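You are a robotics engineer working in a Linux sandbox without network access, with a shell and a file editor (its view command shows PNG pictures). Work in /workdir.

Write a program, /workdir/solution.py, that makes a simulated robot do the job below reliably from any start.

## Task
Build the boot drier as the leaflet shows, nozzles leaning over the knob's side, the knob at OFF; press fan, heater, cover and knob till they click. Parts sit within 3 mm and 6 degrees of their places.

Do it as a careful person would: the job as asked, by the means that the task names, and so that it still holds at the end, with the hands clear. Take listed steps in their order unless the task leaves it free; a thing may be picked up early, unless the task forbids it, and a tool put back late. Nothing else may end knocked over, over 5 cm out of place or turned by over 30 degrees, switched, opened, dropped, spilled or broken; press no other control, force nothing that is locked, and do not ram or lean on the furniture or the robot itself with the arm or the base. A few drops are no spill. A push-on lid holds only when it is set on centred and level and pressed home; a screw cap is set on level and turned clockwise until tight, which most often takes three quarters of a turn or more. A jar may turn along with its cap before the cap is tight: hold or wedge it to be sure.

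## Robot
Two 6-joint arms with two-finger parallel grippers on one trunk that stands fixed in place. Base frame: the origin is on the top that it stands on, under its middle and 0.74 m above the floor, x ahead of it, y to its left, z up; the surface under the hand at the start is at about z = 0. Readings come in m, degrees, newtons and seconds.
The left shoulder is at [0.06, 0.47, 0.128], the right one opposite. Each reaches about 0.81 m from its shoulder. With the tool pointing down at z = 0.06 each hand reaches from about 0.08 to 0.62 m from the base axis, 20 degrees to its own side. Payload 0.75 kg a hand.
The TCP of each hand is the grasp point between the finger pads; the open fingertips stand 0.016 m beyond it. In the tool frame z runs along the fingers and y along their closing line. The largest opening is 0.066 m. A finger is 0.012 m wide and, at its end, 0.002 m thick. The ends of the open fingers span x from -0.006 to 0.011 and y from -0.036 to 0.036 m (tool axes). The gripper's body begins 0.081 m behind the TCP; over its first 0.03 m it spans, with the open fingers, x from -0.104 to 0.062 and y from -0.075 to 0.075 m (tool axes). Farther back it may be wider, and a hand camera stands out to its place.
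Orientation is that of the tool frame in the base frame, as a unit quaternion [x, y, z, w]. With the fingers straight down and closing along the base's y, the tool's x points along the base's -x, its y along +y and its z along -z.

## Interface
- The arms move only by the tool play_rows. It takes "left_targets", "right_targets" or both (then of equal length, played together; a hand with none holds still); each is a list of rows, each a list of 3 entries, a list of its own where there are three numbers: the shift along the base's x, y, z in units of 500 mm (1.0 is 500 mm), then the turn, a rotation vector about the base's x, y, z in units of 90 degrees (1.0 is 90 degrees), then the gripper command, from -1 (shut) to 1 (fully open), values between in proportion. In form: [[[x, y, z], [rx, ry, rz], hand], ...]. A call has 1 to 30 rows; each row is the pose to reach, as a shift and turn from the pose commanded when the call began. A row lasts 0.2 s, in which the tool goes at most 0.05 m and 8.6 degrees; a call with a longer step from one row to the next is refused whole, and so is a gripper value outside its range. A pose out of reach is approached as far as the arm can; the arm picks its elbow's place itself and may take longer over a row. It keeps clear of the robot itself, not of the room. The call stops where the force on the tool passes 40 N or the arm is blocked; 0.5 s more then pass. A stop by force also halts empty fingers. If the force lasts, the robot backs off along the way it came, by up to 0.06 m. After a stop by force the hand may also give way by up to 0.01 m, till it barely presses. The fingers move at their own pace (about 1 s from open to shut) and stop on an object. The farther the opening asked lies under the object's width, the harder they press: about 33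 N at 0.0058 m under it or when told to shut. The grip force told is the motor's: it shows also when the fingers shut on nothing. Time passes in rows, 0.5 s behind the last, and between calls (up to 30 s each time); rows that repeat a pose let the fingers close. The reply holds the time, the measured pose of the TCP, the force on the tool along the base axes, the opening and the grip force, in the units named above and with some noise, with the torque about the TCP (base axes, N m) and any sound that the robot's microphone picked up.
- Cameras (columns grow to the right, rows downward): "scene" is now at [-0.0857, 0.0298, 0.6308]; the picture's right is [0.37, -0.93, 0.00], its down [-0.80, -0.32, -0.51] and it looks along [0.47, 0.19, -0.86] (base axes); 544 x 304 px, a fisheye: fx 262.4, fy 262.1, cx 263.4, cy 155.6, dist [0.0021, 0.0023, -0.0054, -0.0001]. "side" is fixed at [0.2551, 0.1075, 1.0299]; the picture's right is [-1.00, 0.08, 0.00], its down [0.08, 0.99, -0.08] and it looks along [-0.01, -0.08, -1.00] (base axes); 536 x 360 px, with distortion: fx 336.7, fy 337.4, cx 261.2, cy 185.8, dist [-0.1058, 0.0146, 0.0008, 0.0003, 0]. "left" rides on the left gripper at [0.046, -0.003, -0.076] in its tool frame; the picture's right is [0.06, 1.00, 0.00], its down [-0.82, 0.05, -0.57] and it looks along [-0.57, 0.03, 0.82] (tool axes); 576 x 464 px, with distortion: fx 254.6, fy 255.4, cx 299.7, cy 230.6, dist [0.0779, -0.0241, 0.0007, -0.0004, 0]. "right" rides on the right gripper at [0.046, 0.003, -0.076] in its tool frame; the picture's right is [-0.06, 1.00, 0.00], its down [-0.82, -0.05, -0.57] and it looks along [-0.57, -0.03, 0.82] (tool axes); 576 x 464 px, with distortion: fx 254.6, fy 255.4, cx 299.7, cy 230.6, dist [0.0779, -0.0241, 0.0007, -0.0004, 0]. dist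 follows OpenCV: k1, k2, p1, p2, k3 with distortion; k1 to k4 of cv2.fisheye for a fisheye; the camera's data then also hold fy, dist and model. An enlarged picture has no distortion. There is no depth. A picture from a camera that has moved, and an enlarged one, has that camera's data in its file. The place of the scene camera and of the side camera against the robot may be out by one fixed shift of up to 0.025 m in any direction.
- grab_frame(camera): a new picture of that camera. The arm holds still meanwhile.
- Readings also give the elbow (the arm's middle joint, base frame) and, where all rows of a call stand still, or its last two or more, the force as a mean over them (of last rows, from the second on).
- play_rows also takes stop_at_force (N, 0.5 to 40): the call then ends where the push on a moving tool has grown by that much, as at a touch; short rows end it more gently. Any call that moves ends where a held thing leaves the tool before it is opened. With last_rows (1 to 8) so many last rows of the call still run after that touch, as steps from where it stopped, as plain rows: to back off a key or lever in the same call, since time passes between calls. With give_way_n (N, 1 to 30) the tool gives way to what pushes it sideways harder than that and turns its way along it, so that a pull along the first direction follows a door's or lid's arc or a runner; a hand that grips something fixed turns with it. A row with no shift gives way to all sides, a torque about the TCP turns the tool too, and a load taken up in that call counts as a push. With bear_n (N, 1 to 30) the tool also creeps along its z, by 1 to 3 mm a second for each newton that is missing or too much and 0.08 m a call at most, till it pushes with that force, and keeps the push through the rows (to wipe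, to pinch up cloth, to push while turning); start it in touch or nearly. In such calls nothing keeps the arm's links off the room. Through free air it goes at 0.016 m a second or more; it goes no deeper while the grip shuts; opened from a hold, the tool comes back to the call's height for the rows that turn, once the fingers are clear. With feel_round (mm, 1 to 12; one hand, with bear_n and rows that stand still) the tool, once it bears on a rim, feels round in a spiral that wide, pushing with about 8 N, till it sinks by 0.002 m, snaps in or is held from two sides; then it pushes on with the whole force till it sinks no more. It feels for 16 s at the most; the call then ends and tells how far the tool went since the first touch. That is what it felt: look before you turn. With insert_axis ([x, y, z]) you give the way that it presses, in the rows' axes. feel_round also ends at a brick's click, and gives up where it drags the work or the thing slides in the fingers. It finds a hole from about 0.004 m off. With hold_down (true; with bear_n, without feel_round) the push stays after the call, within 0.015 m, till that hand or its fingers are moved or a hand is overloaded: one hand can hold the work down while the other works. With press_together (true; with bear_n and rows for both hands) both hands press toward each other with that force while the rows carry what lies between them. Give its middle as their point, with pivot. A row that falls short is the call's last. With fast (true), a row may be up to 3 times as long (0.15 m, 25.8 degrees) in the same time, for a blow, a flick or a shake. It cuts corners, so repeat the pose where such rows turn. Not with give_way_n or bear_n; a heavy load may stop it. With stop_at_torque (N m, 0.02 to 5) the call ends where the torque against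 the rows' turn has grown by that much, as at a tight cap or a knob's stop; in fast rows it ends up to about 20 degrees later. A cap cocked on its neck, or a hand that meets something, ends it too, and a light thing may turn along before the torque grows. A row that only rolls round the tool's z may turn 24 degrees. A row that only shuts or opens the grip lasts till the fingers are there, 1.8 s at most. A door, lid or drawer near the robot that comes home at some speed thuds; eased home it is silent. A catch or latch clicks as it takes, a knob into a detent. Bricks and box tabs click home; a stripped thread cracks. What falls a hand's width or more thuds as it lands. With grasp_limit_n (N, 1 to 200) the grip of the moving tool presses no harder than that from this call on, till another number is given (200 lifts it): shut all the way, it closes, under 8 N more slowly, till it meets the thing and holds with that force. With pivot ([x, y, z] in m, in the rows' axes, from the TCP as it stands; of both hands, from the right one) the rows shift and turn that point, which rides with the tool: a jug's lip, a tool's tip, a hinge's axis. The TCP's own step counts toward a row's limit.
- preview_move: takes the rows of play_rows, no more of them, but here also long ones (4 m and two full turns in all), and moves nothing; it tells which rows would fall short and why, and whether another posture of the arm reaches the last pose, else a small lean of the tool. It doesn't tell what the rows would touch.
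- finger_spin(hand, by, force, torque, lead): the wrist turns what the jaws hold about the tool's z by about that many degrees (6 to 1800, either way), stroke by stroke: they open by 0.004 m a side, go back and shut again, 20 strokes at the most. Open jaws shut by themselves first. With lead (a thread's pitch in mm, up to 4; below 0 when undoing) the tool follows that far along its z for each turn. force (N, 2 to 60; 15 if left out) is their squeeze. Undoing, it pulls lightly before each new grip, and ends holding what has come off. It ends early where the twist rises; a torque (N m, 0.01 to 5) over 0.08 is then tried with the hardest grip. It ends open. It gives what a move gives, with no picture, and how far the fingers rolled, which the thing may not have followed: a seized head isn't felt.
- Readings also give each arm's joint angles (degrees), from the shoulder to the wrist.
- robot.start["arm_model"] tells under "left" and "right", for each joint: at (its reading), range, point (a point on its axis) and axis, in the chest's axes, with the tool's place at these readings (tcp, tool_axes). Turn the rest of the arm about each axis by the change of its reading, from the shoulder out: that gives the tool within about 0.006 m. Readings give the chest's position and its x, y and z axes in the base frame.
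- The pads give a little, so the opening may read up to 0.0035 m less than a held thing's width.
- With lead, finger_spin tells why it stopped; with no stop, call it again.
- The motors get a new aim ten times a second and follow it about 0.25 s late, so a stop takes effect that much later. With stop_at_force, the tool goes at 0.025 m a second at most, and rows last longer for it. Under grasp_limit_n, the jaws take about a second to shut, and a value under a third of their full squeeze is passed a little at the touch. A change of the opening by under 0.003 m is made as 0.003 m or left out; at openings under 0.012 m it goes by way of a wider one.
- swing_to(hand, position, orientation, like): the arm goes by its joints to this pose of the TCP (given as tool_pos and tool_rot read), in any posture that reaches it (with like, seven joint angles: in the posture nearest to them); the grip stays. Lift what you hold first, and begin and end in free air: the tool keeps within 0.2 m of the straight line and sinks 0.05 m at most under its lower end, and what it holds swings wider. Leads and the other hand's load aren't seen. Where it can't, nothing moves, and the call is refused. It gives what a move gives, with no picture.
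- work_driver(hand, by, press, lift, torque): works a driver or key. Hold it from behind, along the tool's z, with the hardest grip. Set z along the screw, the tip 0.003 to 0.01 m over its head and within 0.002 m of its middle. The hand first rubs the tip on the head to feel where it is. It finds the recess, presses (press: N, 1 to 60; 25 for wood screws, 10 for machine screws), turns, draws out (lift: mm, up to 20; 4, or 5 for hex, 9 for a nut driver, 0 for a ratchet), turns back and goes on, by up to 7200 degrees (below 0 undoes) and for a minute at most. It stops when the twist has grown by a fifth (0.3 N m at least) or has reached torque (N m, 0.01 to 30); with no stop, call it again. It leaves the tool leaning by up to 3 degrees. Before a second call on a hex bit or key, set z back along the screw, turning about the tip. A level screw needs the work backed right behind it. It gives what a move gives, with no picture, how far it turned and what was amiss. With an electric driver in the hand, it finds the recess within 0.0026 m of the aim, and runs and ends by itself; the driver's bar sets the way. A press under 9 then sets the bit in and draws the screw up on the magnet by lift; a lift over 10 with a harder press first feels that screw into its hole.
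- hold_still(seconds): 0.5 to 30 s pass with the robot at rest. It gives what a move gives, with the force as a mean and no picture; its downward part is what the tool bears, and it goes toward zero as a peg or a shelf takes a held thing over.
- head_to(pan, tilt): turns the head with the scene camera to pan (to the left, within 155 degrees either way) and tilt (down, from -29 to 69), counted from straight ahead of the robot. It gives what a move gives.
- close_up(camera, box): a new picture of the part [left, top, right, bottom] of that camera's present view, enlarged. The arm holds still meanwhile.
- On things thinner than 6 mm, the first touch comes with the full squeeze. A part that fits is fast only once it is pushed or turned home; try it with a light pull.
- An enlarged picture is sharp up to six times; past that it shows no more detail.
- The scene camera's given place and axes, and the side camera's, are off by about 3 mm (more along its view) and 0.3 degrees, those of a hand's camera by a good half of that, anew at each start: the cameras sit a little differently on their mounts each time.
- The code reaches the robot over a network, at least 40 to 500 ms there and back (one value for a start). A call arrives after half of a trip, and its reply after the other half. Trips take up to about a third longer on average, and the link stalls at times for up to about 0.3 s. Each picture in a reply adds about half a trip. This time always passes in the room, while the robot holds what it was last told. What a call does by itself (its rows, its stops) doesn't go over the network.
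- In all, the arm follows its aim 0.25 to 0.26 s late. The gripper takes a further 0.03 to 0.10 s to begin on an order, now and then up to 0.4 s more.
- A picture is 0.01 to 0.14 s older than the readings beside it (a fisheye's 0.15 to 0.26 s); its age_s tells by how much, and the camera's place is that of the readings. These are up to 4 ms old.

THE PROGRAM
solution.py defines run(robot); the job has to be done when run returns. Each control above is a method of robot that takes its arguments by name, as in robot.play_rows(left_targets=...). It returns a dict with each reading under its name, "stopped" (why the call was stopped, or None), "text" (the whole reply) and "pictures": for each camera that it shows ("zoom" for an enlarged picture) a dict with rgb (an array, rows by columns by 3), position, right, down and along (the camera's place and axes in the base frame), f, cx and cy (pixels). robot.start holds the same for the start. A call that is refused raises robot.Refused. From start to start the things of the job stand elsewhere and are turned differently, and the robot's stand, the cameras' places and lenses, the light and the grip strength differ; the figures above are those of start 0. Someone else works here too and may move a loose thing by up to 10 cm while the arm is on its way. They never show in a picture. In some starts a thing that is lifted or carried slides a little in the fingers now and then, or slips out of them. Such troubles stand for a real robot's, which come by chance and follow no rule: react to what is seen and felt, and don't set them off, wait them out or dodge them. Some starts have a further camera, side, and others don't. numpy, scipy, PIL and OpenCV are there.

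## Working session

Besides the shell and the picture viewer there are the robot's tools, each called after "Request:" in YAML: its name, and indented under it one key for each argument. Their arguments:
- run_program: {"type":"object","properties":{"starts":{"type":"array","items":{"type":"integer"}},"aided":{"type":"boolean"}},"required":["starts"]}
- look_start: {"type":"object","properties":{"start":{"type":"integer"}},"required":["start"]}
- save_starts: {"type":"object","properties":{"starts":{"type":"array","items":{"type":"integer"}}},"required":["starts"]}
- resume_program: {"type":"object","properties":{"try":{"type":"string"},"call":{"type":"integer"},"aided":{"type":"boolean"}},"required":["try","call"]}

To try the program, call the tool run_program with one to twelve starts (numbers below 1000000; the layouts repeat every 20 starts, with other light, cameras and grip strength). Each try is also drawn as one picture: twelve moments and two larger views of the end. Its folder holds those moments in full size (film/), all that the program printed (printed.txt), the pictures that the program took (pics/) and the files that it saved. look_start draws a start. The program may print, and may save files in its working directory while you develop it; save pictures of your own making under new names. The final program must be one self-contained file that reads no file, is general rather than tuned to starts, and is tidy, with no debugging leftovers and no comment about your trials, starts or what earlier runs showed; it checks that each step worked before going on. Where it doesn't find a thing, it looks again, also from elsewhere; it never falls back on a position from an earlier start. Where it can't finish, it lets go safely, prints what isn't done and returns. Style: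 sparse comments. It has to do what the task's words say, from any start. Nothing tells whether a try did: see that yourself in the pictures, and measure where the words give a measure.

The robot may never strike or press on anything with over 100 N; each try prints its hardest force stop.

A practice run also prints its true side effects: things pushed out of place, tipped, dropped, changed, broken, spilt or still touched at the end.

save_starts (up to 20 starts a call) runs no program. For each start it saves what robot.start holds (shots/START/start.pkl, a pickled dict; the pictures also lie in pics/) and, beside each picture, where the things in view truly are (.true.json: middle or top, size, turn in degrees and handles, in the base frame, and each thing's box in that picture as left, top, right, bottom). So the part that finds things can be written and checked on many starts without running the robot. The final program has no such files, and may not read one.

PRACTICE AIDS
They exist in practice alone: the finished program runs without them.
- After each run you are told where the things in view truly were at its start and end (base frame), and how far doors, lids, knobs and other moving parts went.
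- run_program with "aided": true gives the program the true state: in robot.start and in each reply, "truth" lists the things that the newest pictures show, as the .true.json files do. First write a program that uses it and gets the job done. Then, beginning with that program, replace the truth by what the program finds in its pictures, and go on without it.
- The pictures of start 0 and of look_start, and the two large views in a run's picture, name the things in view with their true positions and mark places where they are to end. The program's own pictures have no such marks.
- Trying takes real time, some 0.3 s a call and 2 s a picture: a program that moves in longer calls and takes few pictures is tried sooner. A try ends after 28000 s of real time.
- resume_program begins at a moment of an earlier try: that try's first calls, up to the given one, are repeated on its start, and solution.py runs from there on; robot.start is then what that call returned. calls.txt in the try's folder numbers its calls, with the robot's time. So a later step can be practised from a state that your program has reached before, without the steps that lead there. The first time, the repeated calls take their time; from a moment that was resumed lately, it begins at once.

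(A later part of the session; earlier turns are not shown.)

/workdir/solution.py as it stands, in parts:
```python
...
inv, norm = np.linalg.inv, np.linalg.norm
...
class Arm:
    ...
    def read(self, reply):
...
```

Request:
run_program:
  starts: [213,214,215,205,206,207,208,209,210,212,201,219]

```text
start 213: the program ran to its end; ended at 1139 s after 723 calls; force stops 0; side effects: none; picture: runs/027_start213/film.png
truly, at the start (base frame, m): drier case middle [0.27, -0.025, 0.034], turned -90.0 degrees; air filter middle [0.36, 0.14, 0.024], turned -90.0 degrees; air tube middle [0.348, -0.303, 0.061], turned -45.0 degrees; toe nozzle middle [0.341, 0.277, 0.04], turned 134.0 degrees; air tube middle [0.274, -0.3, 0.061], turned -10.0 degrees; toe nozzle middle [0.178, -0.314, 0.04], turned 85.0 degrees; fan wheel middle [0.167, 0.155, 0.021], turned -5.0 degrees; heater block middle [0.272, 0.125, 0.015], turned -173.0 degrees; drier cover middle [0.29, -0.215, 0.022], turned 0.0 degrees; timer knob middle [0.148, 0.272, 0.014], turned 126.0 degrees; drier kit board middle [0.29, -0.025, 0.008], turned -90.0 degrees; drier leaflet middle [0.541, -0.004, 0.133], turned -89.0 degrees
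truly, at the end (base frame, m): drier case middle [0.27, -0.025, 0.034], turned -90.0 degrees; air filter middle [0.294, 0.048, 0.036], turned 90.0 degrees; air tube middle [0.295, -0.085, 0.12], turned 90.0 degrees; toe nozzle middle [0.284, 0.036, 0.189], turned -90.0 degrees; air tube middle [0.294, 0.036, 0.12], turned -89.0 degrees; toe nozzle middle [0.284, -0.086, 0.189], turned -90.0 degrees; fan wheel middle [0.295, -0.017, 0.039], turned -150.0 degrees; heater block middle [0.295, -0.087, 0.035], turned 90.0 degrees; drier cover middle [0.295, -0.025, 0.071], turned 90.0 degrees; timer knob middle [0.225, -0.085, 0.049], turned -93.0 degrees
Trouble: the fan isn't where it was
The boot drier is built.

start 214: the program ran to its end; ended at 1096 s after 678 calls; force stops 0; side effects: none; picture: runs/027_start214/film.png
truly, at the start (base frame, m): drier case middle [0.27, -0.025, 0.034], turned -90.0 degrees; air filter middle [0.36, 0.14, 0.024], turned -90.0 degrees; air tube middle [0.395, -0.291, 0.061], turned 169.0 degrees; toe nozzle middle [0.341, 0.276, 0.04], turned 50.0 degrees; air tube middle [0.087, -0.078, 0.014], turned 78.0 degrees; toe nozzle middle [0.18, -0.3, 0.04], turned 87.0 degrees; fan wheel middle [0.189, 0.174, 0.021], turned -10.0 degrees; heater block middle [0.401, 0.208, 0.015], turned -24.0 degrees; drier cover middle [0.29, -0.215, 0.022], turned 0.0 degrees; timer knob middle [0.262, 0.12, 0.015], turned 160.0 degrees; drier kit board middle [0.29, -0.025, 0.008], turned -90.0 degrees; drier leaflet middle [0.559, -0.053, 0.133], turned -92.0 degrees
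truly, at the end (base frame, m): drier case middle [0.27, -0.025, 0.034], turned -90.0 degrees; air filter middle [0.295, 0.047, 0.036], turned 90.0 degrees; air tube middle [0.295, 0.035, 0.12], turned -90.0 degrees; toe nozzle middle [0.285, 0.035, 0.189], turned -90.0 degrees; air tube middle [0.294, -0.085, 0.12], turned 90.0 degrees; toe nozzle middle [0.284, -0.086, 0.189], turned -90.0 degrees; fan wheel middle [0.295, -0.017, 0.039], turned 90.0 degrees; heater block middle [0.295, -0.087, 0.035], turned -90.0 degrees; drier cover middle [0.295, -0.025, 0.071], turned 90.0 degrees; timer knob middle [0.225, -0.085, 0.049], turned -92.0 degrees
The boot drier is built.

start 215: the program ran to its end; ended at 1042 s after 672 calls; force stops 0; side effects: none; picture: runs/027_start215/film.png
truly, at the start (base frame, m): drier case middle [0.245, 0.054, 0.032], turned 175.0 degrees; air filter middle [0.41, 0.19, 0.024], turned -90.0 degrees; air tube middle [0.435, -0.256, 0.061], turned -175.0 degrees; toe nozzle middle [0.405, 0.32, 0.04], turned -90.0 degrees; air tube middle [0.294, -0.268, 0.061], turned 47.0 degrees; toe nozzle middle [0.207, -0.263, 0.04], turned -28.0 degrees; fan wheel middle [0.194, 0.278, 0.019], turned -83.0 degrees; heater block middle [0.302, 0.232, 0.015], turned 178.0 degrees; drier cover middle [0.37, -0.135, 0.022], turned -164.0 degrees; timer knob middle [0.249, 0.165, 0.015], turned 5.0 degrees; drier kit board middle [0.34, 0.025, 0.008], turned -90.0 degrees; drier leaflet middle [0.613, 0.026, 0.133], turned -87.0 degrees
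truly, at the end (base frame, m): drier case middle [0.245, 0.054, 0.032], turned 175.0 degrees; air filter middle [0.314, 0.024, 0.035], turned 175.0 degrees; air tube middle [0.182, 0.034, 0.118], turned 176.0 degrees; toe nozzle middle [0.182, 0.044, 0.187], turned 176.0 degrees; air tube middle [0.301, 0.024, 0.12], turned 175.0 degrees; toe nozzle middle [0.3, 0.034, 0.189], turned 175.0 degrees; fan wheel middle [0.251, 0.029, 0.037], turned -5.0 degrees; heater block middle [0.181, 0.034, 0.033], turned 175.0 degrees; drier cover middle [0.242, 0.029, 0.07], turned -5.0 degrees; timer knob middle [0.188, 0.104, 0.047], turned 174.0 degrees
The boot drier is built.

start 205: the program ran to its end; ended at 1173 s after 771 calls; force stops 0; side effects: none; picture: runs/027_start205/film.png
truly, at the start (base frame, m): drier case middle [0.27, -0.026, 0.034], turned -15.0 degrees; air filter middle [0.36, 0.14, 0.024], turned -90.0 degrees; air tube middle [0.399, -0.327, 0.061], turned -18.0 degrees; toe nozzle middle [0.387, 0.212, 0.04], turned -3.0 degrees; air tube middle [0.287, -0.321, 0.061], turned -18.0 degrees; toe nozzle middle [0.182, -0.323, 0.04], turned 105.0 degrees; fan wheel middle [0.208, 0.178, 0.021], turned 19.0 degrees; heater block middle [0.205, 0.255, 0.015], turned -165.0 degrees; drier cover middle [0.29, -0.215, 0.022], turned 0.0 degrees; timer knob middle [0.293, 0.219, 0.015], turned 162.0 degrees
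truly, at the end (base frame, m): drier case middle [0.269, -0.024, 0.034], turned -15.0 degrees; air filter middle [0.205, 0.018, 0.036], turned -14.0 degrees; air tube middle [0.333, -0.016, 0.12], turned -15.0 degrees; toe nozzle middle [0.214, 0.006, 0.189], turned -14.0 degrees; air tube middle [0.217, 0.015, 0.12], turned -15.0 degrees; toe nozzle middle [0.33, -0.026, 0.189], turned -14.0 degrees; fan wheel middle [0.267, 0.001, 0.039], turned -104.0 degrees; heater block middle [0.335, -0.016, 0.035], turned -15.0 degrees; drier cover middle [0.275, -0.001, 0.071], turned -15.0 degrees; timer knob middle [0.316, -0.083, 0.049], turned -13.0 degrees
Trouble: the nozzle isn't where it was
The boot drier is built.

start 206: the program ran to its end; ended at 1097 s after 683 calls; force stops 0; side effects: none; picture: runs/027_start206/film.png
truly, at the start (base frame, m): drier case middle [0.32, 0.025, 0.034], turned -90.0 degrees; air filter middle [0.41, 0.19, 0.024], turned -90.0 degrees; air tube middle [0.43, -0.28, 0.061], turned -90.0 degrees; toe nozzle middle [0.295, 0.327, 0.04], turned -89.0 degrees; air tube middle [0.367, -0.266, 0.061], turned 123.0 degrees; toe nozzle middle [0.224, -0.26, 0.04], turned 32.0 degrees; fan wheel middle [0.273, 0.191, 0.021], turned -24.0 degrees; heater block middle [0.426, 0.248, 0.015], turned -176.0 degrees; drier cover middle [0.38, -0.155, 0.022], turned 5.0 degrees; timer knob middle [0.22, 0.27, 0.015], turned -65.0 degrees; drier kit board middle [0.34, 0.025, 0.008], turned -90.0 degrees; drier leaflet middle [0.615, -0.001, 0.133], turned -89.0 degrees
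truly, at the end (base frame, m): drier case middle [0.319, 0.024, 0.034], turned -90.0 degrees; air filter middle [0.343, 0.097, 0.036], turned 90.0 degrees; air tube middle [0.343, -0.036, 0.12], turned -90.0 degrees; toe nozzle middle [0.333, 0.085, 0.189], turned -90.0 degrees; air tube middle [0.343, 0.085, 0.12], turned -90.0 degrees; toe nozzle middle [0.332, -0.036, 0.189], turned -90.0 degrees; fan wheel middle [0.344, 0.032, 0.039], turned -151.0 degrees; heater block middle [0.343, -0.038, 0.035], turned -90.0 degrees; drier cover middle [0.344, 0.024, 0.071], turned -90.0 degrees; timer knob middle [0.273, -0.035, 0.049], turned -91.0 degrees
The boot drier is built.

start 207: the program ran to its end; ended at 914 s after 617 calls; force stops 0; side effects: none; picture: runs/027_start207/film.png
truly, at the start (base frame, m): drier case middle [0.269, 0.081, 0.032], turned -170.0 degrees; air filter middle [0.41, 0.19, 0.024], turned -90.0 degrees; air tube middle [0.357, -0.256, 0.061], turned 117.0 degrees; toe nozzle middle [0.366, 0.32, 0.04], turned 25.0 degrees; air tube middle [0.137, -0.157, 0.018], turned -10.0 degrees; toe nozzle middle [0.26, -0.28, 0.04], turned -90.0 degrees; fan wheel middle [0.285, 0.22, 0.021], turned -90.0 degrees; heater block middle [0.41, 0.25, 0.023], turned -90.0 degrees; drier cover middle [0.355, -0.105, 0.022], turned 175.0 degrees; timer knob middle [0.211, 0.22, 0.015], turned 79.0 degrees; drier kit board middle [0.34, 0.025, 0.008], turned -90.0 degrees; drier leaflet middle [0.617, -0.048, 0.133], turned -89.0 degrees
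truly, at the end (base frame, m): drier case middle [0.269, 0.081, 0.032], turned -170.0 degrees; air filter middle [0.344, 0.07, 0.036], turned -170.0 degrees; air tube middle [0.332, 0.067, 0.12], turned -170.0 degrees; toe nozzle middle [0.329, 0.077, 0.189], turned -170.0 degrees; air tube middle [0.213, 0.046, 0.118], turned -170.0 degrees; toe nozzle middle [0.21, 0.056, 0.187], turned -170.0 degrees; fan wheel middle [0.281, 0.058, 0.038], turned -20.0 degrees; heater block middle [0.212, 0.046, 0.033], turned -170.0 degrees; drier cover middle [0.273, 0.057, 0.07], turned -170.0 degrees; timer knob middle [0.202, 0.115, 0.047], turned -172.0 degrees
The boot drier is built.

start 208: the program ran to its end; ended at 1152 s after 722 calls; force stops 0; side effects: none; picture: runs/027_start208/film.png
truly, at the start (base frame, m): drier case middle [0.253, 0.03, 0.032], turned 4.0 degrees; air filter middle [0.41, 0.19, 0.024], turned -90.0 degrees; air tube middle [0.395, -0.256, 0.061], turned 90.0 degrees; toe nozzle middle [0.441, 0.318, 0.04], turned -35.0 degrees; air tube middle [0.339, -0.282, 0.061], turned 57.0 degrees; toe nozzle middle [0.212, -0.253, 0.04], turned -80.0 degrees; fan wheel middle [0.193, 0.318, 0.019], turned 118.0 degrees; heater block middle [0.282, 0.226, 0.015], turned -176.0 degrees; drier cover middle [0.34, -0.165, 0.022], turned 0.0 degrees; timer knob middle [0.329, 0.317, 0.015], turned 95.0 degrees; drier kit board middle [0.34, 0.025, 0.008], turned -90.0 degrees; drier leaflet middle [0.611, 0.071, 0.133], turned -86.0 degrees
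truly, at the end (base frame, m): drier case middle [0.253, 0.029, 0.032], turned 4.0 degrees; air filter middle [0.179, 0.05, 0.033], turned 4.0 degrees; air tube middle [0.311, 0.058, 0.12], turned -177.0 degrees; toe nozzle middle [0.311, 0.048, 0.189], turned 3.0 degrees; air tube middle [0.191, 0.05, 0.118], turned -177.0 degrees; toe nozzle middle [0.191, 0.039, 0.187], turned 3.0 degrees; fan wheel middle [0.244, 0.053, 0.037], turned 33.0 degrees; heater block middle [0.314, 0.058, 0.035], turned 4.0 degrees; drier cover middle [0.251, 0.054, 0.07], turned 3.0 degrees; timer knob middle [0.316, -0.012, 0.049], turned 4.0 degrees
Trouble: out of reach
The boot drier is built.

start 209: the program ran to its end; ended at 1097 s after 677 calls; force stops 0; side effects: none; picture: runs/027_start209/film.png
truly, at the start (base frame, m): drier case middle [0.32, 0.025, 0.034], turned -90.0 degrees; air filter middle [0.41, 0.19, 0.024], turned -90.0 degrees; air tube middle [0.387, -0.274, 0.061], turned -109.0 degrees; toe nozzle middle [0.44, 0.31, 0.04], turned -63.0 degrees; air tube middle [0.324, -0.278, 0.061], turned -55.0 degrees; toe nozzle middle [0.194, -0.283, 0.038], turned 9.0 degrees; fan wheel middle [0.334, 0.262, 0.021], turned 172.0 degrees; heater block middle [0.198, 0.131, 0.014], turned -180.0 degrees; drier cover middle [0.34, -0.165, 0.022], turned 0.0 degrees; timer knob middle [0.304, 0.328, 0.015], turned 0.0 degrees; drier kit board middle [0.34, 0.025, 0.008], turned -90.0 degrees; drier leaflet middle [0.595, 0.113, 0.133], turned -90.0 degrees
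truly, at the end (base frame, m): drier case middle [0.319, 0.026, 0.034], turned -90.0 degrees; air filter middle [0.344, 0.098, 0.036], turned -90.0 degrees; air tube middle [0.343, 0.086, 0.12], turned 90.0 degrees; toe nozzle middle [0.333, 0.086, 0.189], turned -90.0 degrees; air tube middle [0.344, -0.034, 0.12], turned 91.0 degrees; toe nozzle middle [0.334, -0.035, 0.189], turned -89.0 degrees; fan wheel middle [0.344, 0.034, 0.039], turned -150.0 degrees; heater block middle [0.344, -0.036, 0.035], turned -90.0 degrees; drier cover middle [0.344, 0.026, 0.071], turned -90.0 degrees; timer knob middle [0.274, -0.034, 0.049], turned -90.0 degrees
The boot drier is built.

start 210: the program ran to its end; ended at 1014 s after 611 calls; force stops 0; side effects: none; picture: runs/027_start210/film.png
truly, at the start (base frame, m): drier case middle [0.32, 0.025, 0.034], turned -90.0 degrees; air filter middle [0.41, 0.19, 0.024], turned -90.0 degrees; air tube middle [0.254, -0.285, 0.061], turned 5.0 degrees; toe nozzle middle [0.339, 0.326, 0.04], turned 27.0 degrees; air tube middle [0.132, -0.203, 0.014], turned -69.0 degrees; toe nozzle middle [0.164, -0.016, 0.018], turned -60.0 degrees; fan wheel middle [0.314, 0.249, 0.021], turned -179.0 degrees; heater block middle [0.41, 0.25, 0.023], turned -90.0 degrees; drier cover middle [0.34, -0.165, 0.022], turned 0.0 degrees; timer knob middle [0.223, 0.286, 0.015], turned 27.0 degrees; drier kit board middle [0.34, 0.025, 0.008], turned -90.0 degrees; drier leaflet middle [0.618, 0.048, 0.133], turned -90.0 degrees
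truly, at the end (base frame, m): drier case middle [0.32, 0.025, 0.034], turned -90.0 degrees; air filter middle [0.345, 0.097, 0.036], turned 90.0 degrees; air tube middle [0.345, 0.084, 0.12], turned -90.0 degrees; toe nozzle middle [0.334, 0.084, 0.189], turned -90.0 degrees; air tube middle [0.345, -0.035, 0.12], turned -90.0 degrees; toe nozzle middle [0.334, -0.034, 0.189], turned -90.0 degrees; fan wheel middle [0.345, 0.033, 0.039], turned 150.0 degrees; heater block middle [0.345, -0.037, 0.035], turned 90.0 degrees; drier cover middle [0.345, 0.025, 0.071], turned -90.0 degrees; timer knob middle [0.275, -0.035, 0.049], turned -91.0 degrees
The boot drier is built.

start 212: the program ran to its end; ended at 1380 s after 755 calls; force stops 0; side effects: none; picture: runs/027_start212/film.png
truly, at the start (base frame, m): drier case middle [0.311, 0.043, 0.034], turned 130.0 degrees; air filter middle [0.41, 0.19, 0.024], turned -90.0 degrees; air tube middle [0.383, -0.257, 0.061], turned 81.0 degrees; toe nozzle middle [0.379, 0.326, 0.04], turned -48.0 degrees; air tube middle [0.327, -0.272, 0.061], turned 33.0 degrees; toe nozzle middle [0.253, -0.255, 0.04], turned -172.0 degrees; fan wheel middle [0.243, 0.222, 0.021], turned 97.0 degrees; heater block middle [0.344, 0.246, 0.015], turned 178.0 degrees; drier cover middle [0.34, -0.165, 0.022], turned 0.0 degrees; timer knob middle [0.199, 0.287, 0.014], turned -135.0 degrees; drier kit board middle [0.34, 0.025, 0.008], turned -90.0 degrees; drier leaflet middle [0.612, -0.037, 0.133], turned -93.0 degrees
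truly, at the end (base frame, m): drier case middle [0.31, 0.042, 0.034], turned 130.0 degrees; air filter middle [0.338, -0.029, 0.036], turned 130.0 degrees; air tube middle [0.33, -0.02, 0.12], turned -50.0 degrees; toe nozzle middle [0.26, 0.079, 0.189], turned 130.0 degrees; air tube middle [0.253, 0.073, 0.12], turned 130.0 degrees; toe nozzle middle [0.338, -0.014, 0.189], turned 130.0 degrees; fan wheel middle [0.297, 0.02, 0.039], turned 159.0 degrees; heater block middle [0.252, 0.074, 0.035], turned -50.0 degrees; drier cover middle [0.291, 0.027, 0.071], turned 130.0 degrees; timer knob middle [0.307, 0.117, 0.049], turned 129.0 degrees
Trouble: the case isn't where it was
The boot drier is built.

start 201: the program ran to its end; ended at 1141 s after 672 calls; force stops 0; side effects: none; picture: runs/027_start201/film.png
truly, at the start (base frame, m): drier case middle [0.32, 0.025, 0.034], turned -90.0 degrees; air filter middle [0.41, 0.19, 0.024], turned -90.0 degrees; air tube middle [0.447, -0.257, 0.061], turned 94.0 degrees; toe nozzle middle [0.371, 0.307, 0.04], turned 78.0 degrees; air tube middle [0.208, -0.04, 0.061], turned -78.0 degrees; toe nozzle middle [0.296, -0.273, 0.04], turned 74.0 degrees; fan wheel middle [0.318, 0.195, 0.021], turned 149.0 degrees; heater block middle [0.269, 0.298, 0.015], turned -180.0 degrees; drier cover middle [0.34, -0.165, 0.022], turned 0.0 degrees; timer knob middle [0.195, 0.311, 0.013], turned -142.0 degrees; drier kit board middle [0.34, 0.025, 0.008], turned -90.0 degrees; drier leaflet middle [0.603, 0.022, 0.133], turned -92.0 degrees
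truly, at the end (base frame, m): drier case middle [0.32, 0.025, 0.034], turned -90.0 degrees; air filter middle [0.345, 0.097, 0.036], turned 90.0 degrees; air tube middle [0.345, -0.035, 0.12], turned 89.0 degrees; toe nozzle middle [0.335, 0.084, 0.189], turned -90.0 degrees; air tube middle [0.345, 0.084, 0.12], turned -90.0 degrees; toe nozzle middle [0.334, -0.035, 0.189], turned -91.0 degrees; fan wheel middle [0.345, 0.033, 0.039], turned -150.0 degrees; heater block middle [0.345, -0.037, 0.035], turned 90.0 degrees; drier cover middle [0.345, 0.025, 0.071], turned -90.0 degrees; timer knob middle [0.275, -0.035, 0.049], turned -91.0 degrees
The boot drier is built.

start 219: the program ran to its end; ended at 1061 s after 695 calls; force stops 0; side effects: none; picture: runs/027_start219/film.png
truly, at the start (base frame, m): drier case middle [0.265, 0.018, 0.034], turned -24.0 degrees; air filter middle [0.41, 0.19, 0.024], turned -90.0 degrees; air tube middle [0.405, -0.272, 0.061], turned -30.0 degrees; toe nozzle middle [0.428, 0.279, 0.04], turned 56.0 degrees; air tube middle [0.144, -0.26, 0.018], turned 17.0 degrees; toe nozzle middle [0.292, -0.27, 0.04], turned -33.0 degrees; fan wheel middle [0.317, 0.186, 0.021], turned -118.0 degrees; heater block middle [0.214, 0.251, 0.015], turned 177.0 degrees; drier cover middle [0.34, -0.165, 0.022], turned 0.0 degrees; timer knob middle [0.339, 0.296, 0.015], turned 18.0 degrees; drier kit board middle [0.34, 0.025, 0.008], turned -90.0 degrees; drier leaflet middle [0.607, 0.113, 0.133], turned -87.0 degrees
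truly, at the end (base frame, m): drier case middle [0.266, 0.019, 0.034], turned -24.0 degrees; air filter middle [0.21, 0.071, 0.036], turned -24.0 degrees; air tube middle [0.221, 0.066, 0.12], turned -24.0 degrees; toe nozzle middle [0.216, 0.057, 0.189], turned -24.0 degrees; air tube middle [0.33, 0.016, 0.12], turned -24.0 degrees; toe nozzle middle [0.326, 0.006, 0.189], turned -24.0 degrees; fan wheel middle [0.268, 0.044, 0.039], turned -114.0 degrees; heater block middle [0.332, 0.016, 0.035], turned 156.0 degrees; drier cover middle [0.276, 0.041, 0.071], turned -24.0 degrees; timer knob middle [0.302, -0.047, 0.049], turned -24.0 degrees
The boot drier is built.
```

```bash
cd /workdir && cmp solution.py final_027.py && cat > chk.py <<'E'
import numpy as np,sys
# order: case, filter, tube, nozzle, tube, nozzle, fan, heater, cover, knob (mm, degrees)
N=['filter','tube','nozzle','tube','nozzle','fan','heater','cover','knob']
P=dict(filter=[(-72,0,2)],tube=[(-60,0,86),(60,0,86)],nozzle=[(-60,-10,155),(60,-10,155)],fan=[(-8,0,5)],heater=[(62,0,1)],cover=[(0,0,37)],knob=[(60,-70,15)])
for line in sys.stdin:
    s,rest=line.split(':'); r=np.array([[float(x) for x in p.split()] for p in rest.split(';')])
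    c,a=r[0,:3],np.radians(r[0,3]); R=np.array([[np.cos(a),-np.sin(a),0],[np.sin(a),np.cos(a),0],[0,0,1]])
    loc=(r[1:,:3]-c)@R+[0,-24.6,0]
    want=np.array([min(P[n],key=lambda p:abs(p[0]-l[0])) for n,l in zip(N,loc)],float); e=loc-want
    if c[2]<33:  # the case leans off the board's edge
        A=np.c_[want[:,:2],np.ones(9)]; k=np.linalg.lstsq(A,e[:,2],rcond=None)[0]; e[:,2]-=A[:,:2]@k[:2]; e[:,:2]+=want[:,2:]*k[:2]
    yaw=[0 if n=='fan' else (y-r[0,3]+m/2)%m-m/2 for n,y in zip(N,r[1:,3]) for m in [360 if n in('knob','nozzle') else 180]]
    d=np.linalg.norm(e,axis=1); print(s,'worst %.1f mm (%s), %.0f deg (%s)'%(d.max(),N[d.argmax()],np.abs(yaw).max(),N[np.abs(yaw).argmax()]))
E
python3 chk.py <<'E'
213:270 -25 34 -90;294 48 36 90;295 -85 120 90;284 36 189 -90;294 36 120 -89;284 -86 189 -90;295 -17 39 0;295 -87 35 90;295 -25 71 90;225 -85 49 -93
214:270 -25 34 -90;295 47 36 90;295 35 120 -90;285 35 189 -90;294 -85 120 90;284 -86 189 -90;295 -17 39 0;295 -87 35 -90;295 -25 71 90;225 -85 49 -92
215:245 54 32 175;314 24 35 175;182 34 118 176;182 44 187 176;301 24 120 175;300 34 189 175;251 29 37 0;181 34 33 175;242 29 70 -5;188 104 47 174
205:269 -24 34 -15;205 18 36 -14;333 -16 120 -15;214 6 189 -14;217 15 120 -15;330 -26 189 -14;267 1 39 0;335 -16 35 -15;275 -1 71 -15;316 -83 49 -13
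206:319 24 34 -90;343 97 36 90;343 -36 120 -90;333 85 189 -90;343 85 120 -90;332 -36 189 -90;344 32 39 0;343 -38 35 -90;344 24 71 -90;273 -35 49 -91
207:269 81 32 -170;344 70 36 -170;332 67 120 -170;329 77 189 -170;213 46 118 -170;210 56 187 -170;281 58 38 0;212 46 33 -170;273 57 70 -170;202 115 47 -172
208:253 29 32 4;179 50 33 4;311 58 120 -177;311 48 189 3;191 50 118 -177;191 39 187 3;244 53 37 0;314 58 35 4;251 54 70 3;316 -12 49 4
209:319 26 34 -90;344 98 36 -90;343 86 120 90;333 86 189 -90;344 -34 120 91;334 -35 189 -89;344 34 39 0;344 -36 35 -90;344 26 71 -90;274 -34 49 -90
210:320 25 34 -90;345 97 36 90;345 84 120 -90;334 84 189 -90;345 -35 120 -90;334 -34 189 -90;345 33 39 0;345 -37 35 90;345 25 71 -90;275 -35 49 -91
212:310 42 34 130;338 -29 36 130;330 -20 120 -50;260 79 189 130;253 73 120 130;338 -14 189 130;297 20 39 0;252 74 35 -50;291 27 71 130;307 117 49 129
201:320 25 34 -90;345 97 36 90;345 -35 120 89;335 84 189 -90;345 84 120 -90;334 -35 189 -91;345 33 39 0;345 -37 35 90;345 25 71 -90;275 -35 49 -91
219:266 19 34 -24;210 71 36 -24;221 66 120 -24;216 57 189 -24;330 16 120 -24;326 6 189 -24;268 44 39 0;332 16 35 156;276 41 71 -24;302 -47 49 -24
E
```

```text
213 worst 1.2 mm (nozzle), 3 deg (knob)
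214 worst 1.2 mm (nozzle), 2 deg (knob)
215 worst 1.9 mm (nozzle), 1 deg (tube)
205 worst 1.0 mm (fan), 2 deg (knob)
206 worst 1.6 mm (nozzle), 1 deg (knob)
207 worst 1.4 mm (tube), 2 deg (knob)
208 worst 2.3 mm (nozzle), 1 deg (tube)
209 worst 1.1 mm (nozzle), 1 deg (tube)
210 worst 1.2 mm (nozzle), 1 deg (knob)
212 worst 0.9 mm (tube), 1 deg (knob)
201 worst 1.1 mm (nozzle), 1 deg (tube)
219 worst 2.1 mm (nozzle), 0 deg (filter)
```

View /workdir/runs/027_start213/film.png

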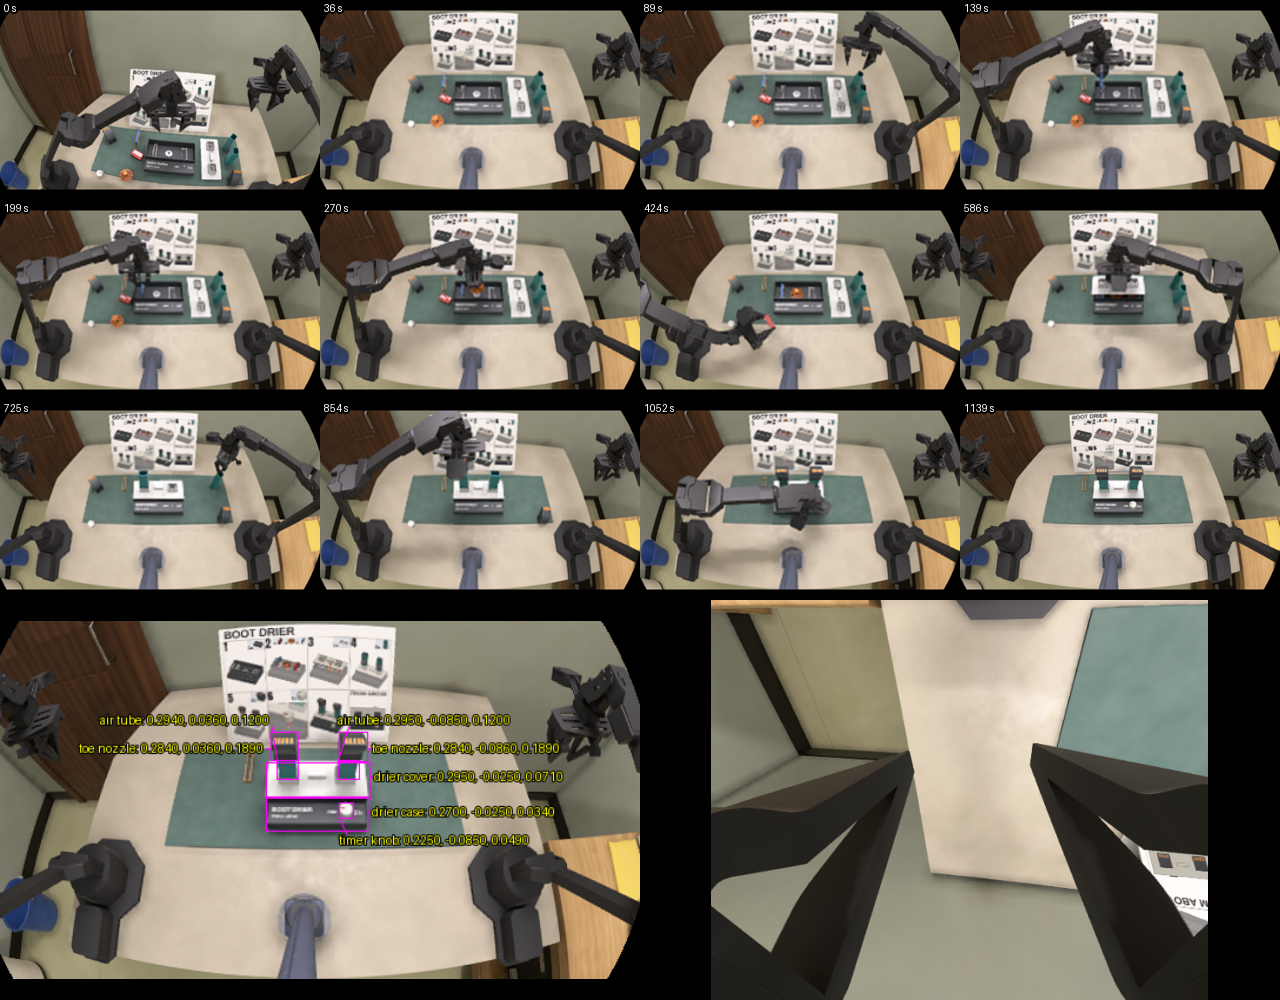

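Request:
run_program:
  starts: [300,302,303,304,311,316,317,318]

```text
start 300: the program ran to its end; ended at 1345 s after 689 calls; force stops 0; side effects: none; picture: runs/028_start300/film.png
truly, at the start (base frame, m): drier case middle [0.269, 0.042, 0.034], turned 23.0 degrees; air filter middle [0.41, 0.19, 0.024], turned -90.0 degrees; air tube middle [0.446, -0.273, 0.061], turned 100.0 degrees; toe nozzle middle [0.455, 0.272, 0.04], turned 17.0 degrees; air tube middle [0.374, -0.266, 0.061], turned -155.0 degrees; toe nozzle middle [0.234, -0.273, 0.04], turned -96.0 degrees; fan wheel middle [0.231, 0.214, 0.021], turned 120.0 degrees; heater block middle [0.378, 0.248, 0.015], turned -178.0 degrees; drier cover middle [0.34, -0.165, 0.022], turned 0.0 degrees; timer knob middle [0.305, 0.273, 0.015], turned -54.0 degrees; drier kit board middle [0.34, 0.025, 0.008], turned -90.0 degrees; drier leaflet middle [0.613, 0.127, 0.133], turned -94.0 degrees
truly, at the end (base frame, m): drier case middle [0.269, 0.042, 0.034], turned 22.0 degrees; air filter middle [0.193, 0.038, 0.036], turned -158.0 degrees; air tube middle [0.315, 0.088, 0.12], turned -158.0 degrees; toe nozzle middle [0.318, 0.078, 0.189], turned 22.0 degrees; air tube middle [0.204, 0.042, 0.12], turned 23.0 degrees; toe nozzle middle [0.208, 0.033, 0.189], turned 23.0 degrees; fan wheel middle [0.252, 0.062, 0.039], turned -68.0 degrees; heater block middle [0.317, 0.089, 0.035], turned 23.0 degrees; drier cover middle [0.26, 0.065, 0.071], turned 22.0 degrees; timer knob middle [0.342, 0.023, 0.049], turned 23.0 degrees
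The boot drier is built.

start 302: the program ran to its end; ended at 1442 s after 731 calls; force stops 0; side effects: none; picture: runs/028_start302/film.png
truly, at the start (base frame, m): drier case middle [0.287, 0.061, 0.034], turned 171.0 degrees; air filter middle [0.41, 0.19, 0.024], turned -90.0 degrees; air tube middle [0.438, -0.265, 0.061], turned -80.0 degrees; toe nozzle middle [0.428, 0.335, 0.04], turned -108.0 degrees; air tube middle [0.341, -0.256, 0.061], turned -46.0 degrees; toe nozzle middle [0.194, -0.275, 0.039], turned 167.0 degrees; fan wheel middle [0.255, 0.212, 0.021], turned 28.0 degrees; heater block middle [0.423, 0.252, 0.015], turned 175.0 degrees; drier cover middle [0.34, -0.165, 0.022], turned 0.0 degrees; timer knob middle [0.23, 0.332, 0.015], turned 45.0 degrees; drier kit board middle [0.34, 0.025, 0.008], turned -90.0 degrees; drier leaflet middle [0.6, 0.069, 0.133], turned -92.0 degrees
truly, at the end (base frame, m): drier case middle [0.287, 0.061, 0.034], turned 171.0 degrees; air filter middle [0.354, 0.026, 0.036], turned -9.0 degrees; air tube middle [0.224, 0.046, 0.12], turned -10.0 degrees; toe nozzle middle [0.343, 0.037, 0.189], turned 171.0 degrees; air tube middle [0.342, 0.027, 0.12], turned -9.0 degrees; toe nozzle middle [0.225, 0.056, 0.189], turned 170.0 degrees; fan wheel middle [0.291, 0.035, 0.039], turned 81.0 degrees; heater block middle [0.222, 0.046, 0.035], turned 171.0 degrees; drier cover middle [0.283, 0.036, 0.071], turned 171.0 degrees; timer knob middle [0.235, 0.115, 0.049], turned 169.0 degrees
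Trouble: the nozzle isn't where it was
The boot drier is built.

start 303: the program ran to its end; ended at 1052 s after 601 calls; force stops 0; side effects: none; picture: runs/028_start303/film.png
truly, at the start (base frame, m): drier case middle [0.313, 0.077, 0.034], turned -178.0 degrees; air filter middle [0.41, 0.19, 0.024], turned -90.0 degrees; air tube middle [0.274, -0.281, 0.061], turned 111.0 degrees; toe nozzle middle [0.413, 0.329, 0.04], turned 95.0 degrees; air tube middle [0.45, -0.27, 0.061], turned 120.0 degrees; toe nozzle middle [0.19, -0.274, 0.038], turned 157.0 degrees; fan wheel middle [0.248, 0.221, 0.021], turned 116.0 degrees; heater block middle [0.41, 0.25, 0.023], turned -90.0 degrees; drier cover middle [0.34, -0.165, 0.022], turned 0.0 degrees; timer knob middle [0.325, 0.286, 0.015], turned 118.0 degrees; drier kit board middle [0.34, 0.025, 0.008], turned -90.0 degrees; drier leaflet middle [0.6, 0.073, 0.133], turned -90.0 degrees
truly, at the end (base frame, m): drier case middle [0.313, 0.077, 0.034], turned -178.0 degrees; air filter middle [0.385, 0.055, 0.036], turned 2.0 degrees; air tube middle [0.254, 0.051, 0.12], turned -178.0 degrees; toe nozzle middle [0.372, 0.064, 0.189], turned -178.0 degrees; air tube middle [0.373, 0.055, 0.12], turned -178.0 degrees; toe nozzle middle [0.253, 0.06, 0.189], turned -178.0 degrees; fan wheel middle [0.322, 0.053, 0.039], turned 2.0 degrees; heater block middle [0.252, 0.051, 0.035], turned -178.0 degrees; drier cover middle [0.314, 0.053, 0.071], turned -178.0 degrees; timer knob middle [0.252, 0.121, 0.049], turned -178.0 degrees
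The boot drier is built.

start 304: the program ran to its end; ended at 999 s after 654 calls; force stops 0; side effects: none; picture: runs/028_start304/film.png
truly, at the start (base frame, m): drier case middle [0.267, 0.033, 0.032], turned -1.0 degrees; air filter middle [0.41, 0.24, 0.024], turned -90.0 degrees; air tube middle [0.43, -0.23, 0.061], turned -90.0 degrees; toe nozzle middle [0.352, 0.351, 0.04], turned -99.0 degrees; air tube middle [0.324, -0.217, 0.061], turned 70.0 degrees; toe nozzle middle [0.26, -0.23, 0.04], turned -90.0 degrees; fan wheel middle [0.262, 0.299, 0.021], turned -141.0 degrees; heater block middle [0.41, 0.3, 0.023], turned -90.0 degrees; drier cover middle [0.34, -0.115, 0.022], turned 0.0 degrees; timer knob middle [0.248, 0.185, 0.015], turned 61.0 degrees; drier kit board middle [0.34, 0.075, 0.008], turned -90.0 degrees; drier leaflet middle [0.596, 0.069, 0.133], turned -91.0 degrees
truly, at the end (base frame, m): drier case middle [0.267, 0.032, 0.032], turned -1.0 degrees; air filter middle [0.195, 0.058, 0.034], turned 180.0 degrees; air tube middle [0.326, 0.056, 0.12], turned -1.0 degrees; toe nozzle middle [0.324, 0.046, 0.189], turned -1.0 degrees; air tube middle [0.206, 0.057, 0.118], turned 179.0 degrees; toe nozzle middle [0.204, 0.047, 0.187], turned -1.0 degrees; fan wheel middle [0.26, 0.057, 0.037], turned -91.0 degrees; heater block middle [0.33, 0.056, 0.035], turned 179.0 degrees; drier cover middle [0.267, 0.057, 0.07], turned -1.0 degrees; timer knob middle [0.326, -0.014, 0.049], turned -4.0 degrees
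The boot drier is built.

start 311: the program ran to its end; ended at 1262 s after 720 calls; force stops 0; side effects: none; picture: runs/028_start311/film.png
truly, at the start (base frame, m): drier case middle [0.22, 0.038, 0.034], turned -59.0 degrees; air filter middle [0.41, 0.19, 0.024], turned -90.0 degrees; air tube middle [0.43, -0.28, 0.061], turned -90.0 degrees; toe nozzle middle [0.394, 0.317, 0.04], turned -123.0 degrees; air tube middle [0.365, -0.242, 0.061], turned 11.0 degrees; toe nozzle middle [0.26, -0.28, 0.04], turned -90.0 degrees; fan wheel middle [0.201, 0.245, 0.02], turned -38.0 degrees; heater block middle [0.395, 0.253, 0.015], turned -179.0 degrees; drier cover middle [0.34, -0.165, 0.022], turned 0.0 degrees; timer knob middle [0.294, 0.285, 0.015], turned 17.0 degrees; drier kit board middle [0.34, 0.025, 0.008], turned -90.0 degrees; drier leaflet middle [0.609, -0.058, 0.133], turned -92.0 degrees
truly, at the end (base frame, m): drier case middle [0.221, 0.039, 0.034], turned -59.0 degrees; air filter middle [0.204, 0.113, 0.036], turned -59.0 degrees; air tube middle [0.273, 0.0, 0.12], turned -58.0 degrees; toe nozzle middle [0.202, 0.098, 0.189], turned -58.0 degrees; air tube middle [0.21, 0.103, 0.12], turned 122.0 degrees; toe nozzle middle [0.265, -0.006, 0.189], turned -58.0 degrees; fan wheel middle [0.238, 0.058, 0.039], turned 31.0 degrees; heater block middle [0.274, -0.001, 0.035], turned 122.0 degrees; drier cover middle [0.242, 0.051, 0.071], turned -58.0 degrees; timer knob middle [0.214, -0.036, 0.049], turned -59.0 degrees
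The boot drier is built.

start 316: the program ran to its end; ended at 966 s after 619 calls; force stops 0; side effects: none; picture: runs/028_start316/film.png
truly, at the start (base frame, m): drier case middle [0.228, 0.021, 0.032], turned -158.0 degrees; air filter middle [0.41, 0.19, 0.024], turned -90.0 degrees; air tube middle [0.43, -0.28, 0.061], turned -90.0 degrees; toe nozzle middle [0.405, 0.32, 0.04], turned -90.0 degrees; air tube middle [0.355, -0.28, 0.061], turned -90.0 degrees; toe nozzle middle [0.189, -0.282, 0.038], turned -4.0 degrees; fan wheel middle [0.238, 0.329, 0.021], turned 34.0 degrees; heater block middle [0.215, 0.24, 0.015], turned 168.0 degrees; drier cover middle [0.34, -0.165, 0.022], turned 0.0 degrees; timer knob middle [0.349, 0.262, 0.015], turned -115.0 degrees; drier kit board middle [0.34, 0.025, 0.008], turned -90.0 degrees; drier leaflet middle [0.605, 0.019, 0.133], turned -91.0 degrees
truly, at the end (base frame, m): drier case middle [0.228, 0.02, 0.032], turned -157.0 degrees; air filter middle [0.303, 0.026, 0.036], turned -157.0 degrees; air tube middle [0.18, -0.025, 0.118], turned 23.0 degrees; toe nozzle middle [0.174, -0.015, 0.186], turned -157.0 degrees; air tube middle [0.291, 0.021, 0.12], turned 22.0 degrees; toe nozzle middle [0.285, 0.03, 0.189], turned -158.0 degrees; fan wheel middle [0.245, 0.001, 0.038], turned 113.0 degrees; heater block middle [0.18, -0.026, 0.032], turned -158.0 degrees; drier cover middle [0.236, -0.002, 0.07], turned -157.0 degrees; timer knob middle [0.155, 0.039, 0.046], turned -159.0 degrees
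The boot drier is built.

start 317: the program ran to its end; ended at 993 s after 641 calls; force stops 0; side effects: none; picture: runs/028_start317/film.png
truly, at the start (base frame, m): drier case middle [0.311, 0.101, 0.034], turned -168.0 degrees; air filter middle [0.41, 0.24, 0.024], turned -90.0 degrees; air tube middle [0.43, -0.23, 0.061], turned -90.0 degrees; toe nozzle middle [0.376, 0.368, 0.04], turned -29.0 degrees; air tube middle [0.33, -0.199, 0.061], turned 136.0 degrees; toe nozzle middle [0.26, -0.23, 0.04], turned -90.0 degrees; fan wheel middle [0.207, 0.27, 0.021], turned -59.0 degrees; heater block middle [0.453, 0.303, 0.015], turned -10.0 degrees; drier cover middle [0.341, -0.072, 0.022], turned 171.0 degrees; timer knob middle [0.303, 0.33, 0.015], turned 172.0 degrees; drier kit board middle [0.34, 0.075, 0.008], turned -90.0 degrees; drier leaflet middle [0.612, 0.107, 0.133], turned -94.0 degrees
truly, at the end (base frame, m): drier case middle [0.31, 0.101, 0.034], turned -168.0 degrees; air filter middle [0.385, 0.093, 0.036], turned -168.0 degrees; air tube middle [0.256, 0.064, 0.12], turned 12.0 degrees; toe nozzle middle [0.372, 0.101, 0.189], turned -168.0 degrees; air tube middle [0.374, 0.09, 0.12], turned -168.0 degrees; toe nozzle middle [0.254, 0.074, 0.189], turned -168.0 degrees; fan wheel middle [0.323, 0.079, 0.039], turned -169.0 degrees; heater block middle [0.254, 0.064, 0.035], turned 12.0 degrees; drier cover middle [0.315, 0.077, 0.071], turned -168.0 degrees; timer knob middle [0.242, 0.133, 0.049], turned -168.0 degrees
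The boot drier is built.

start 318: the program ran to its end; ended at 1136 s after 762 calls; force stops 0; side effects: none; picture: runs/028_start318/film.png
truly, at the start (base frame, m): drier case middle [0.32, 0.075, 0.034], turned -90.0 degrees; air filter middle [0.41, 0.24, 0.024], turned -90.0 degrees; air tube middle [0.315, -0.226, 0.061], turned -84.0 degrees; toe nozzle middle [0.405, 0.37, 0.04], turned -90.0 degrees; air tube middle [0.207, 0.013, 0.061], turned -24.0 degrees; toe nozzle middle [0.225, -0.217, 0.04], turned -172.0 degrees; fan wheel middle [0.293, 0.326, 0.021], turned -111.0 degrees; heater block middle [0.231, 0.214, 0.015], turned 178.0 degrees; drier cover middle [0.34, -0.115, 0.022], turned 0.0 degrees; timer knob middle [0.209, 0.336, 0.015], turned -66.0 degrees; drier kit board middle [0.34, 0.075, 0.008], turned -90.0 degrees; drier leaflet middle [0.602, 0.113, 0.133], turned -89.0 degrees
truly, at the end (base frame, m): drier case middle [0.32, 0.075, 0.034], turned -90.0 degrees; air filter middle [0.344, 0.148, 0.036], turned 90.0 degrees; air tube middle [0.344, 0.015, 0.12], turned -90.0 degrees; toe nozzle middle [0.334, 0.135, 0.189], turned -90.0 degrees; air tube middle [0.344, 0.135, 0.12], turned 90.0 degrees; toe nozzle middle [0.334, 0.015, 0.189], turned -90.0 degrees; fan wheel middle [0.344, 0.083, 0.039], turned 120.0 degrees; heater block middle [0.345, 0.013, 0.035], turned 90.0 degrees; drier cover middle [0.344, 0.075, 0.071], turned 90.0 degrees; timer knob middle [0.275, 0.015, 0.049], turned -89.0 degrees
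The boot drier is built.
```

```bash
cd /workdir && cmp solution.py final_027.py && echo identical && python3 -c "import ast;ast.parse(open('solution.py').read());print('parses')" && wc -l solution.py && grep -nE "open\(|pickle|np\.load|imread|truth|imwrite" solution.py; echo ---; cat chk.py; echo ---; ls; echo ---; find . -maxdepth 2 -name '*028*' | head -30
```

```text
identical
parses
1946 solution.py
---
import numpy as np,sys
# order: case, filter, tube, nozzle, tube, nozzle, fan, heater, cover, knob (mm, degrees)
N=['filter','tube','nozzle','tube','nozzle','fan','heater','cover','knob']
P=dict(filter=[(-72,0,2)],tube=[(-60,0,86),(60,0,86)],nozzle=[(-60,-10,155),(60,-10,155)],fan=[(-8,0,5)],heater=[(62,0,1)],cover=[(0,0,37)],knob=[(60,-70,15)])
for line in sys.stdin:
    s,rest=line.split(':'); r=np.array([[float(x) for x in p.split()] for p in rest.split(';')])
    c,a=r[0,:3],np.radians(r[0,3]); R=np.array([[np.cos(a),-np.sin(a),0],[np.sin(a),np.cos(a),0],[0,0,1]])
    loc=(r[1:,:3]-c)@R+[0,-24.6,0]
    want=np.array([min(P[n],key=lambda p:abs(p[0]-l[0])) for n,l in zip(N,loc)],float); e=loc-want
    if c[2]<33:  # the case leans off the board's edge
        A=np.c_[want[:,:2],np.ones(9)]; k=np.linalg.lstsq(A,e[:,2],rcond=None)[0]; e[:,2]-=A[:,:2]@k[:2]; e[:,:2]+=want[:,2:]*k[:2]
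    yaw=[0 if n=='fan' else (y-r[0,3]+m/2)%m-m/2 for n,y in zip(N,r[1:,3]) for m in [360 if n in('knob','nozzle') else 180]]
    d=np.linalg.norm(e,axis=1); print(s,'worst %.1f mm (%s), %.0f deg (%s)'%(d.max(),N[d.argmax()],np.abs(yaw).max(),N[np.abs(yaw).argmax()]))
---
P.json
b1.py
b2.py
ba.py
chk.py
dev.py
e1.py
e2.py
e3.py
e4.py
e5.py
ed.py
exp1.py
exp2.py
exp3.py
f1.py
f2.py
f3.py
f3.sh
final_027.py
gb.pkl
grid.py
k1.py
k2.py
k3.py
k4.py
k5.py
lib0.py
lint.py
m1.py
m2.py
m3.py
m4.py
m5.py
m6.py
m7.py
mk.sh
mont.py
p1.py
p2.py
p3.py
p4.py
p5.py
p6.py
p7.py
pics
pm.py
runs
s1.py
s2.py
s3.py
sh.py
shots
solution.py
src
src_008
src_014
src_016
src_019
src_022
src_025
src_026
src_027
start0
t1.py
t2.py
t3.py
t4.py
t5.py
t6.py
t7.py
t8.py
t9.py
v
zdev.py
zdev_drop.py
---
./runs/028_start303
./runs/028_start302
./runs/028_start300
./runs/028_start311
./runs/028_start318
./runs/028_start317
./runs/028_start316
./runs/028_start304
```

```bash
cd /workdir && ls runs/028_start300; for d in runs/028_start*; do echo "== $d"; tail -n 8 $d/printed.txt; done; ls runs | grep 028
```

```text
calls.txt
film
film.png
pics
printed.txt
solution.py
== runs/028_start300
The boot drier is built.
== runs/028_start302
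Trouble: the nozzle isn't where it was
The boot drier is built.
== runs/028_start303
The boot drier is built.
== runs/028_start304
The boot drier is built.
== runs/028_start311
The boot drier is built.
== runs/028_start316
The boot drier is built.
== runs/028_start317
The boot drier is built.
== runs/028_start318
The boot drier is built.
028_start300
028_start302
028_start303
028_start304
028_start311
028_start316
028_start317
028_start318
```

```bash
cd /workdir && ls runs | sed 's/.*start//' | sort -n | uniq | tr '\n' ' '
```

```text
0 1 2 3 4 5 6 7 8 9 10 11 12 13 14 15 16 17 18 19 20 21 22 27 29 30 31 32 33 34 40 41 42 43 44 45 46 47 48 49 50 51 52 53 54 55 56 57 58 59 73 74 75 100 102 103 104 105 106 107 108 109 110 111 112 116 117 118 119 120 121 122 123 124 130 201 205 206 207 208 209 210 212 213 214 215 219 300 302 303 304 311 316 317 318 
```

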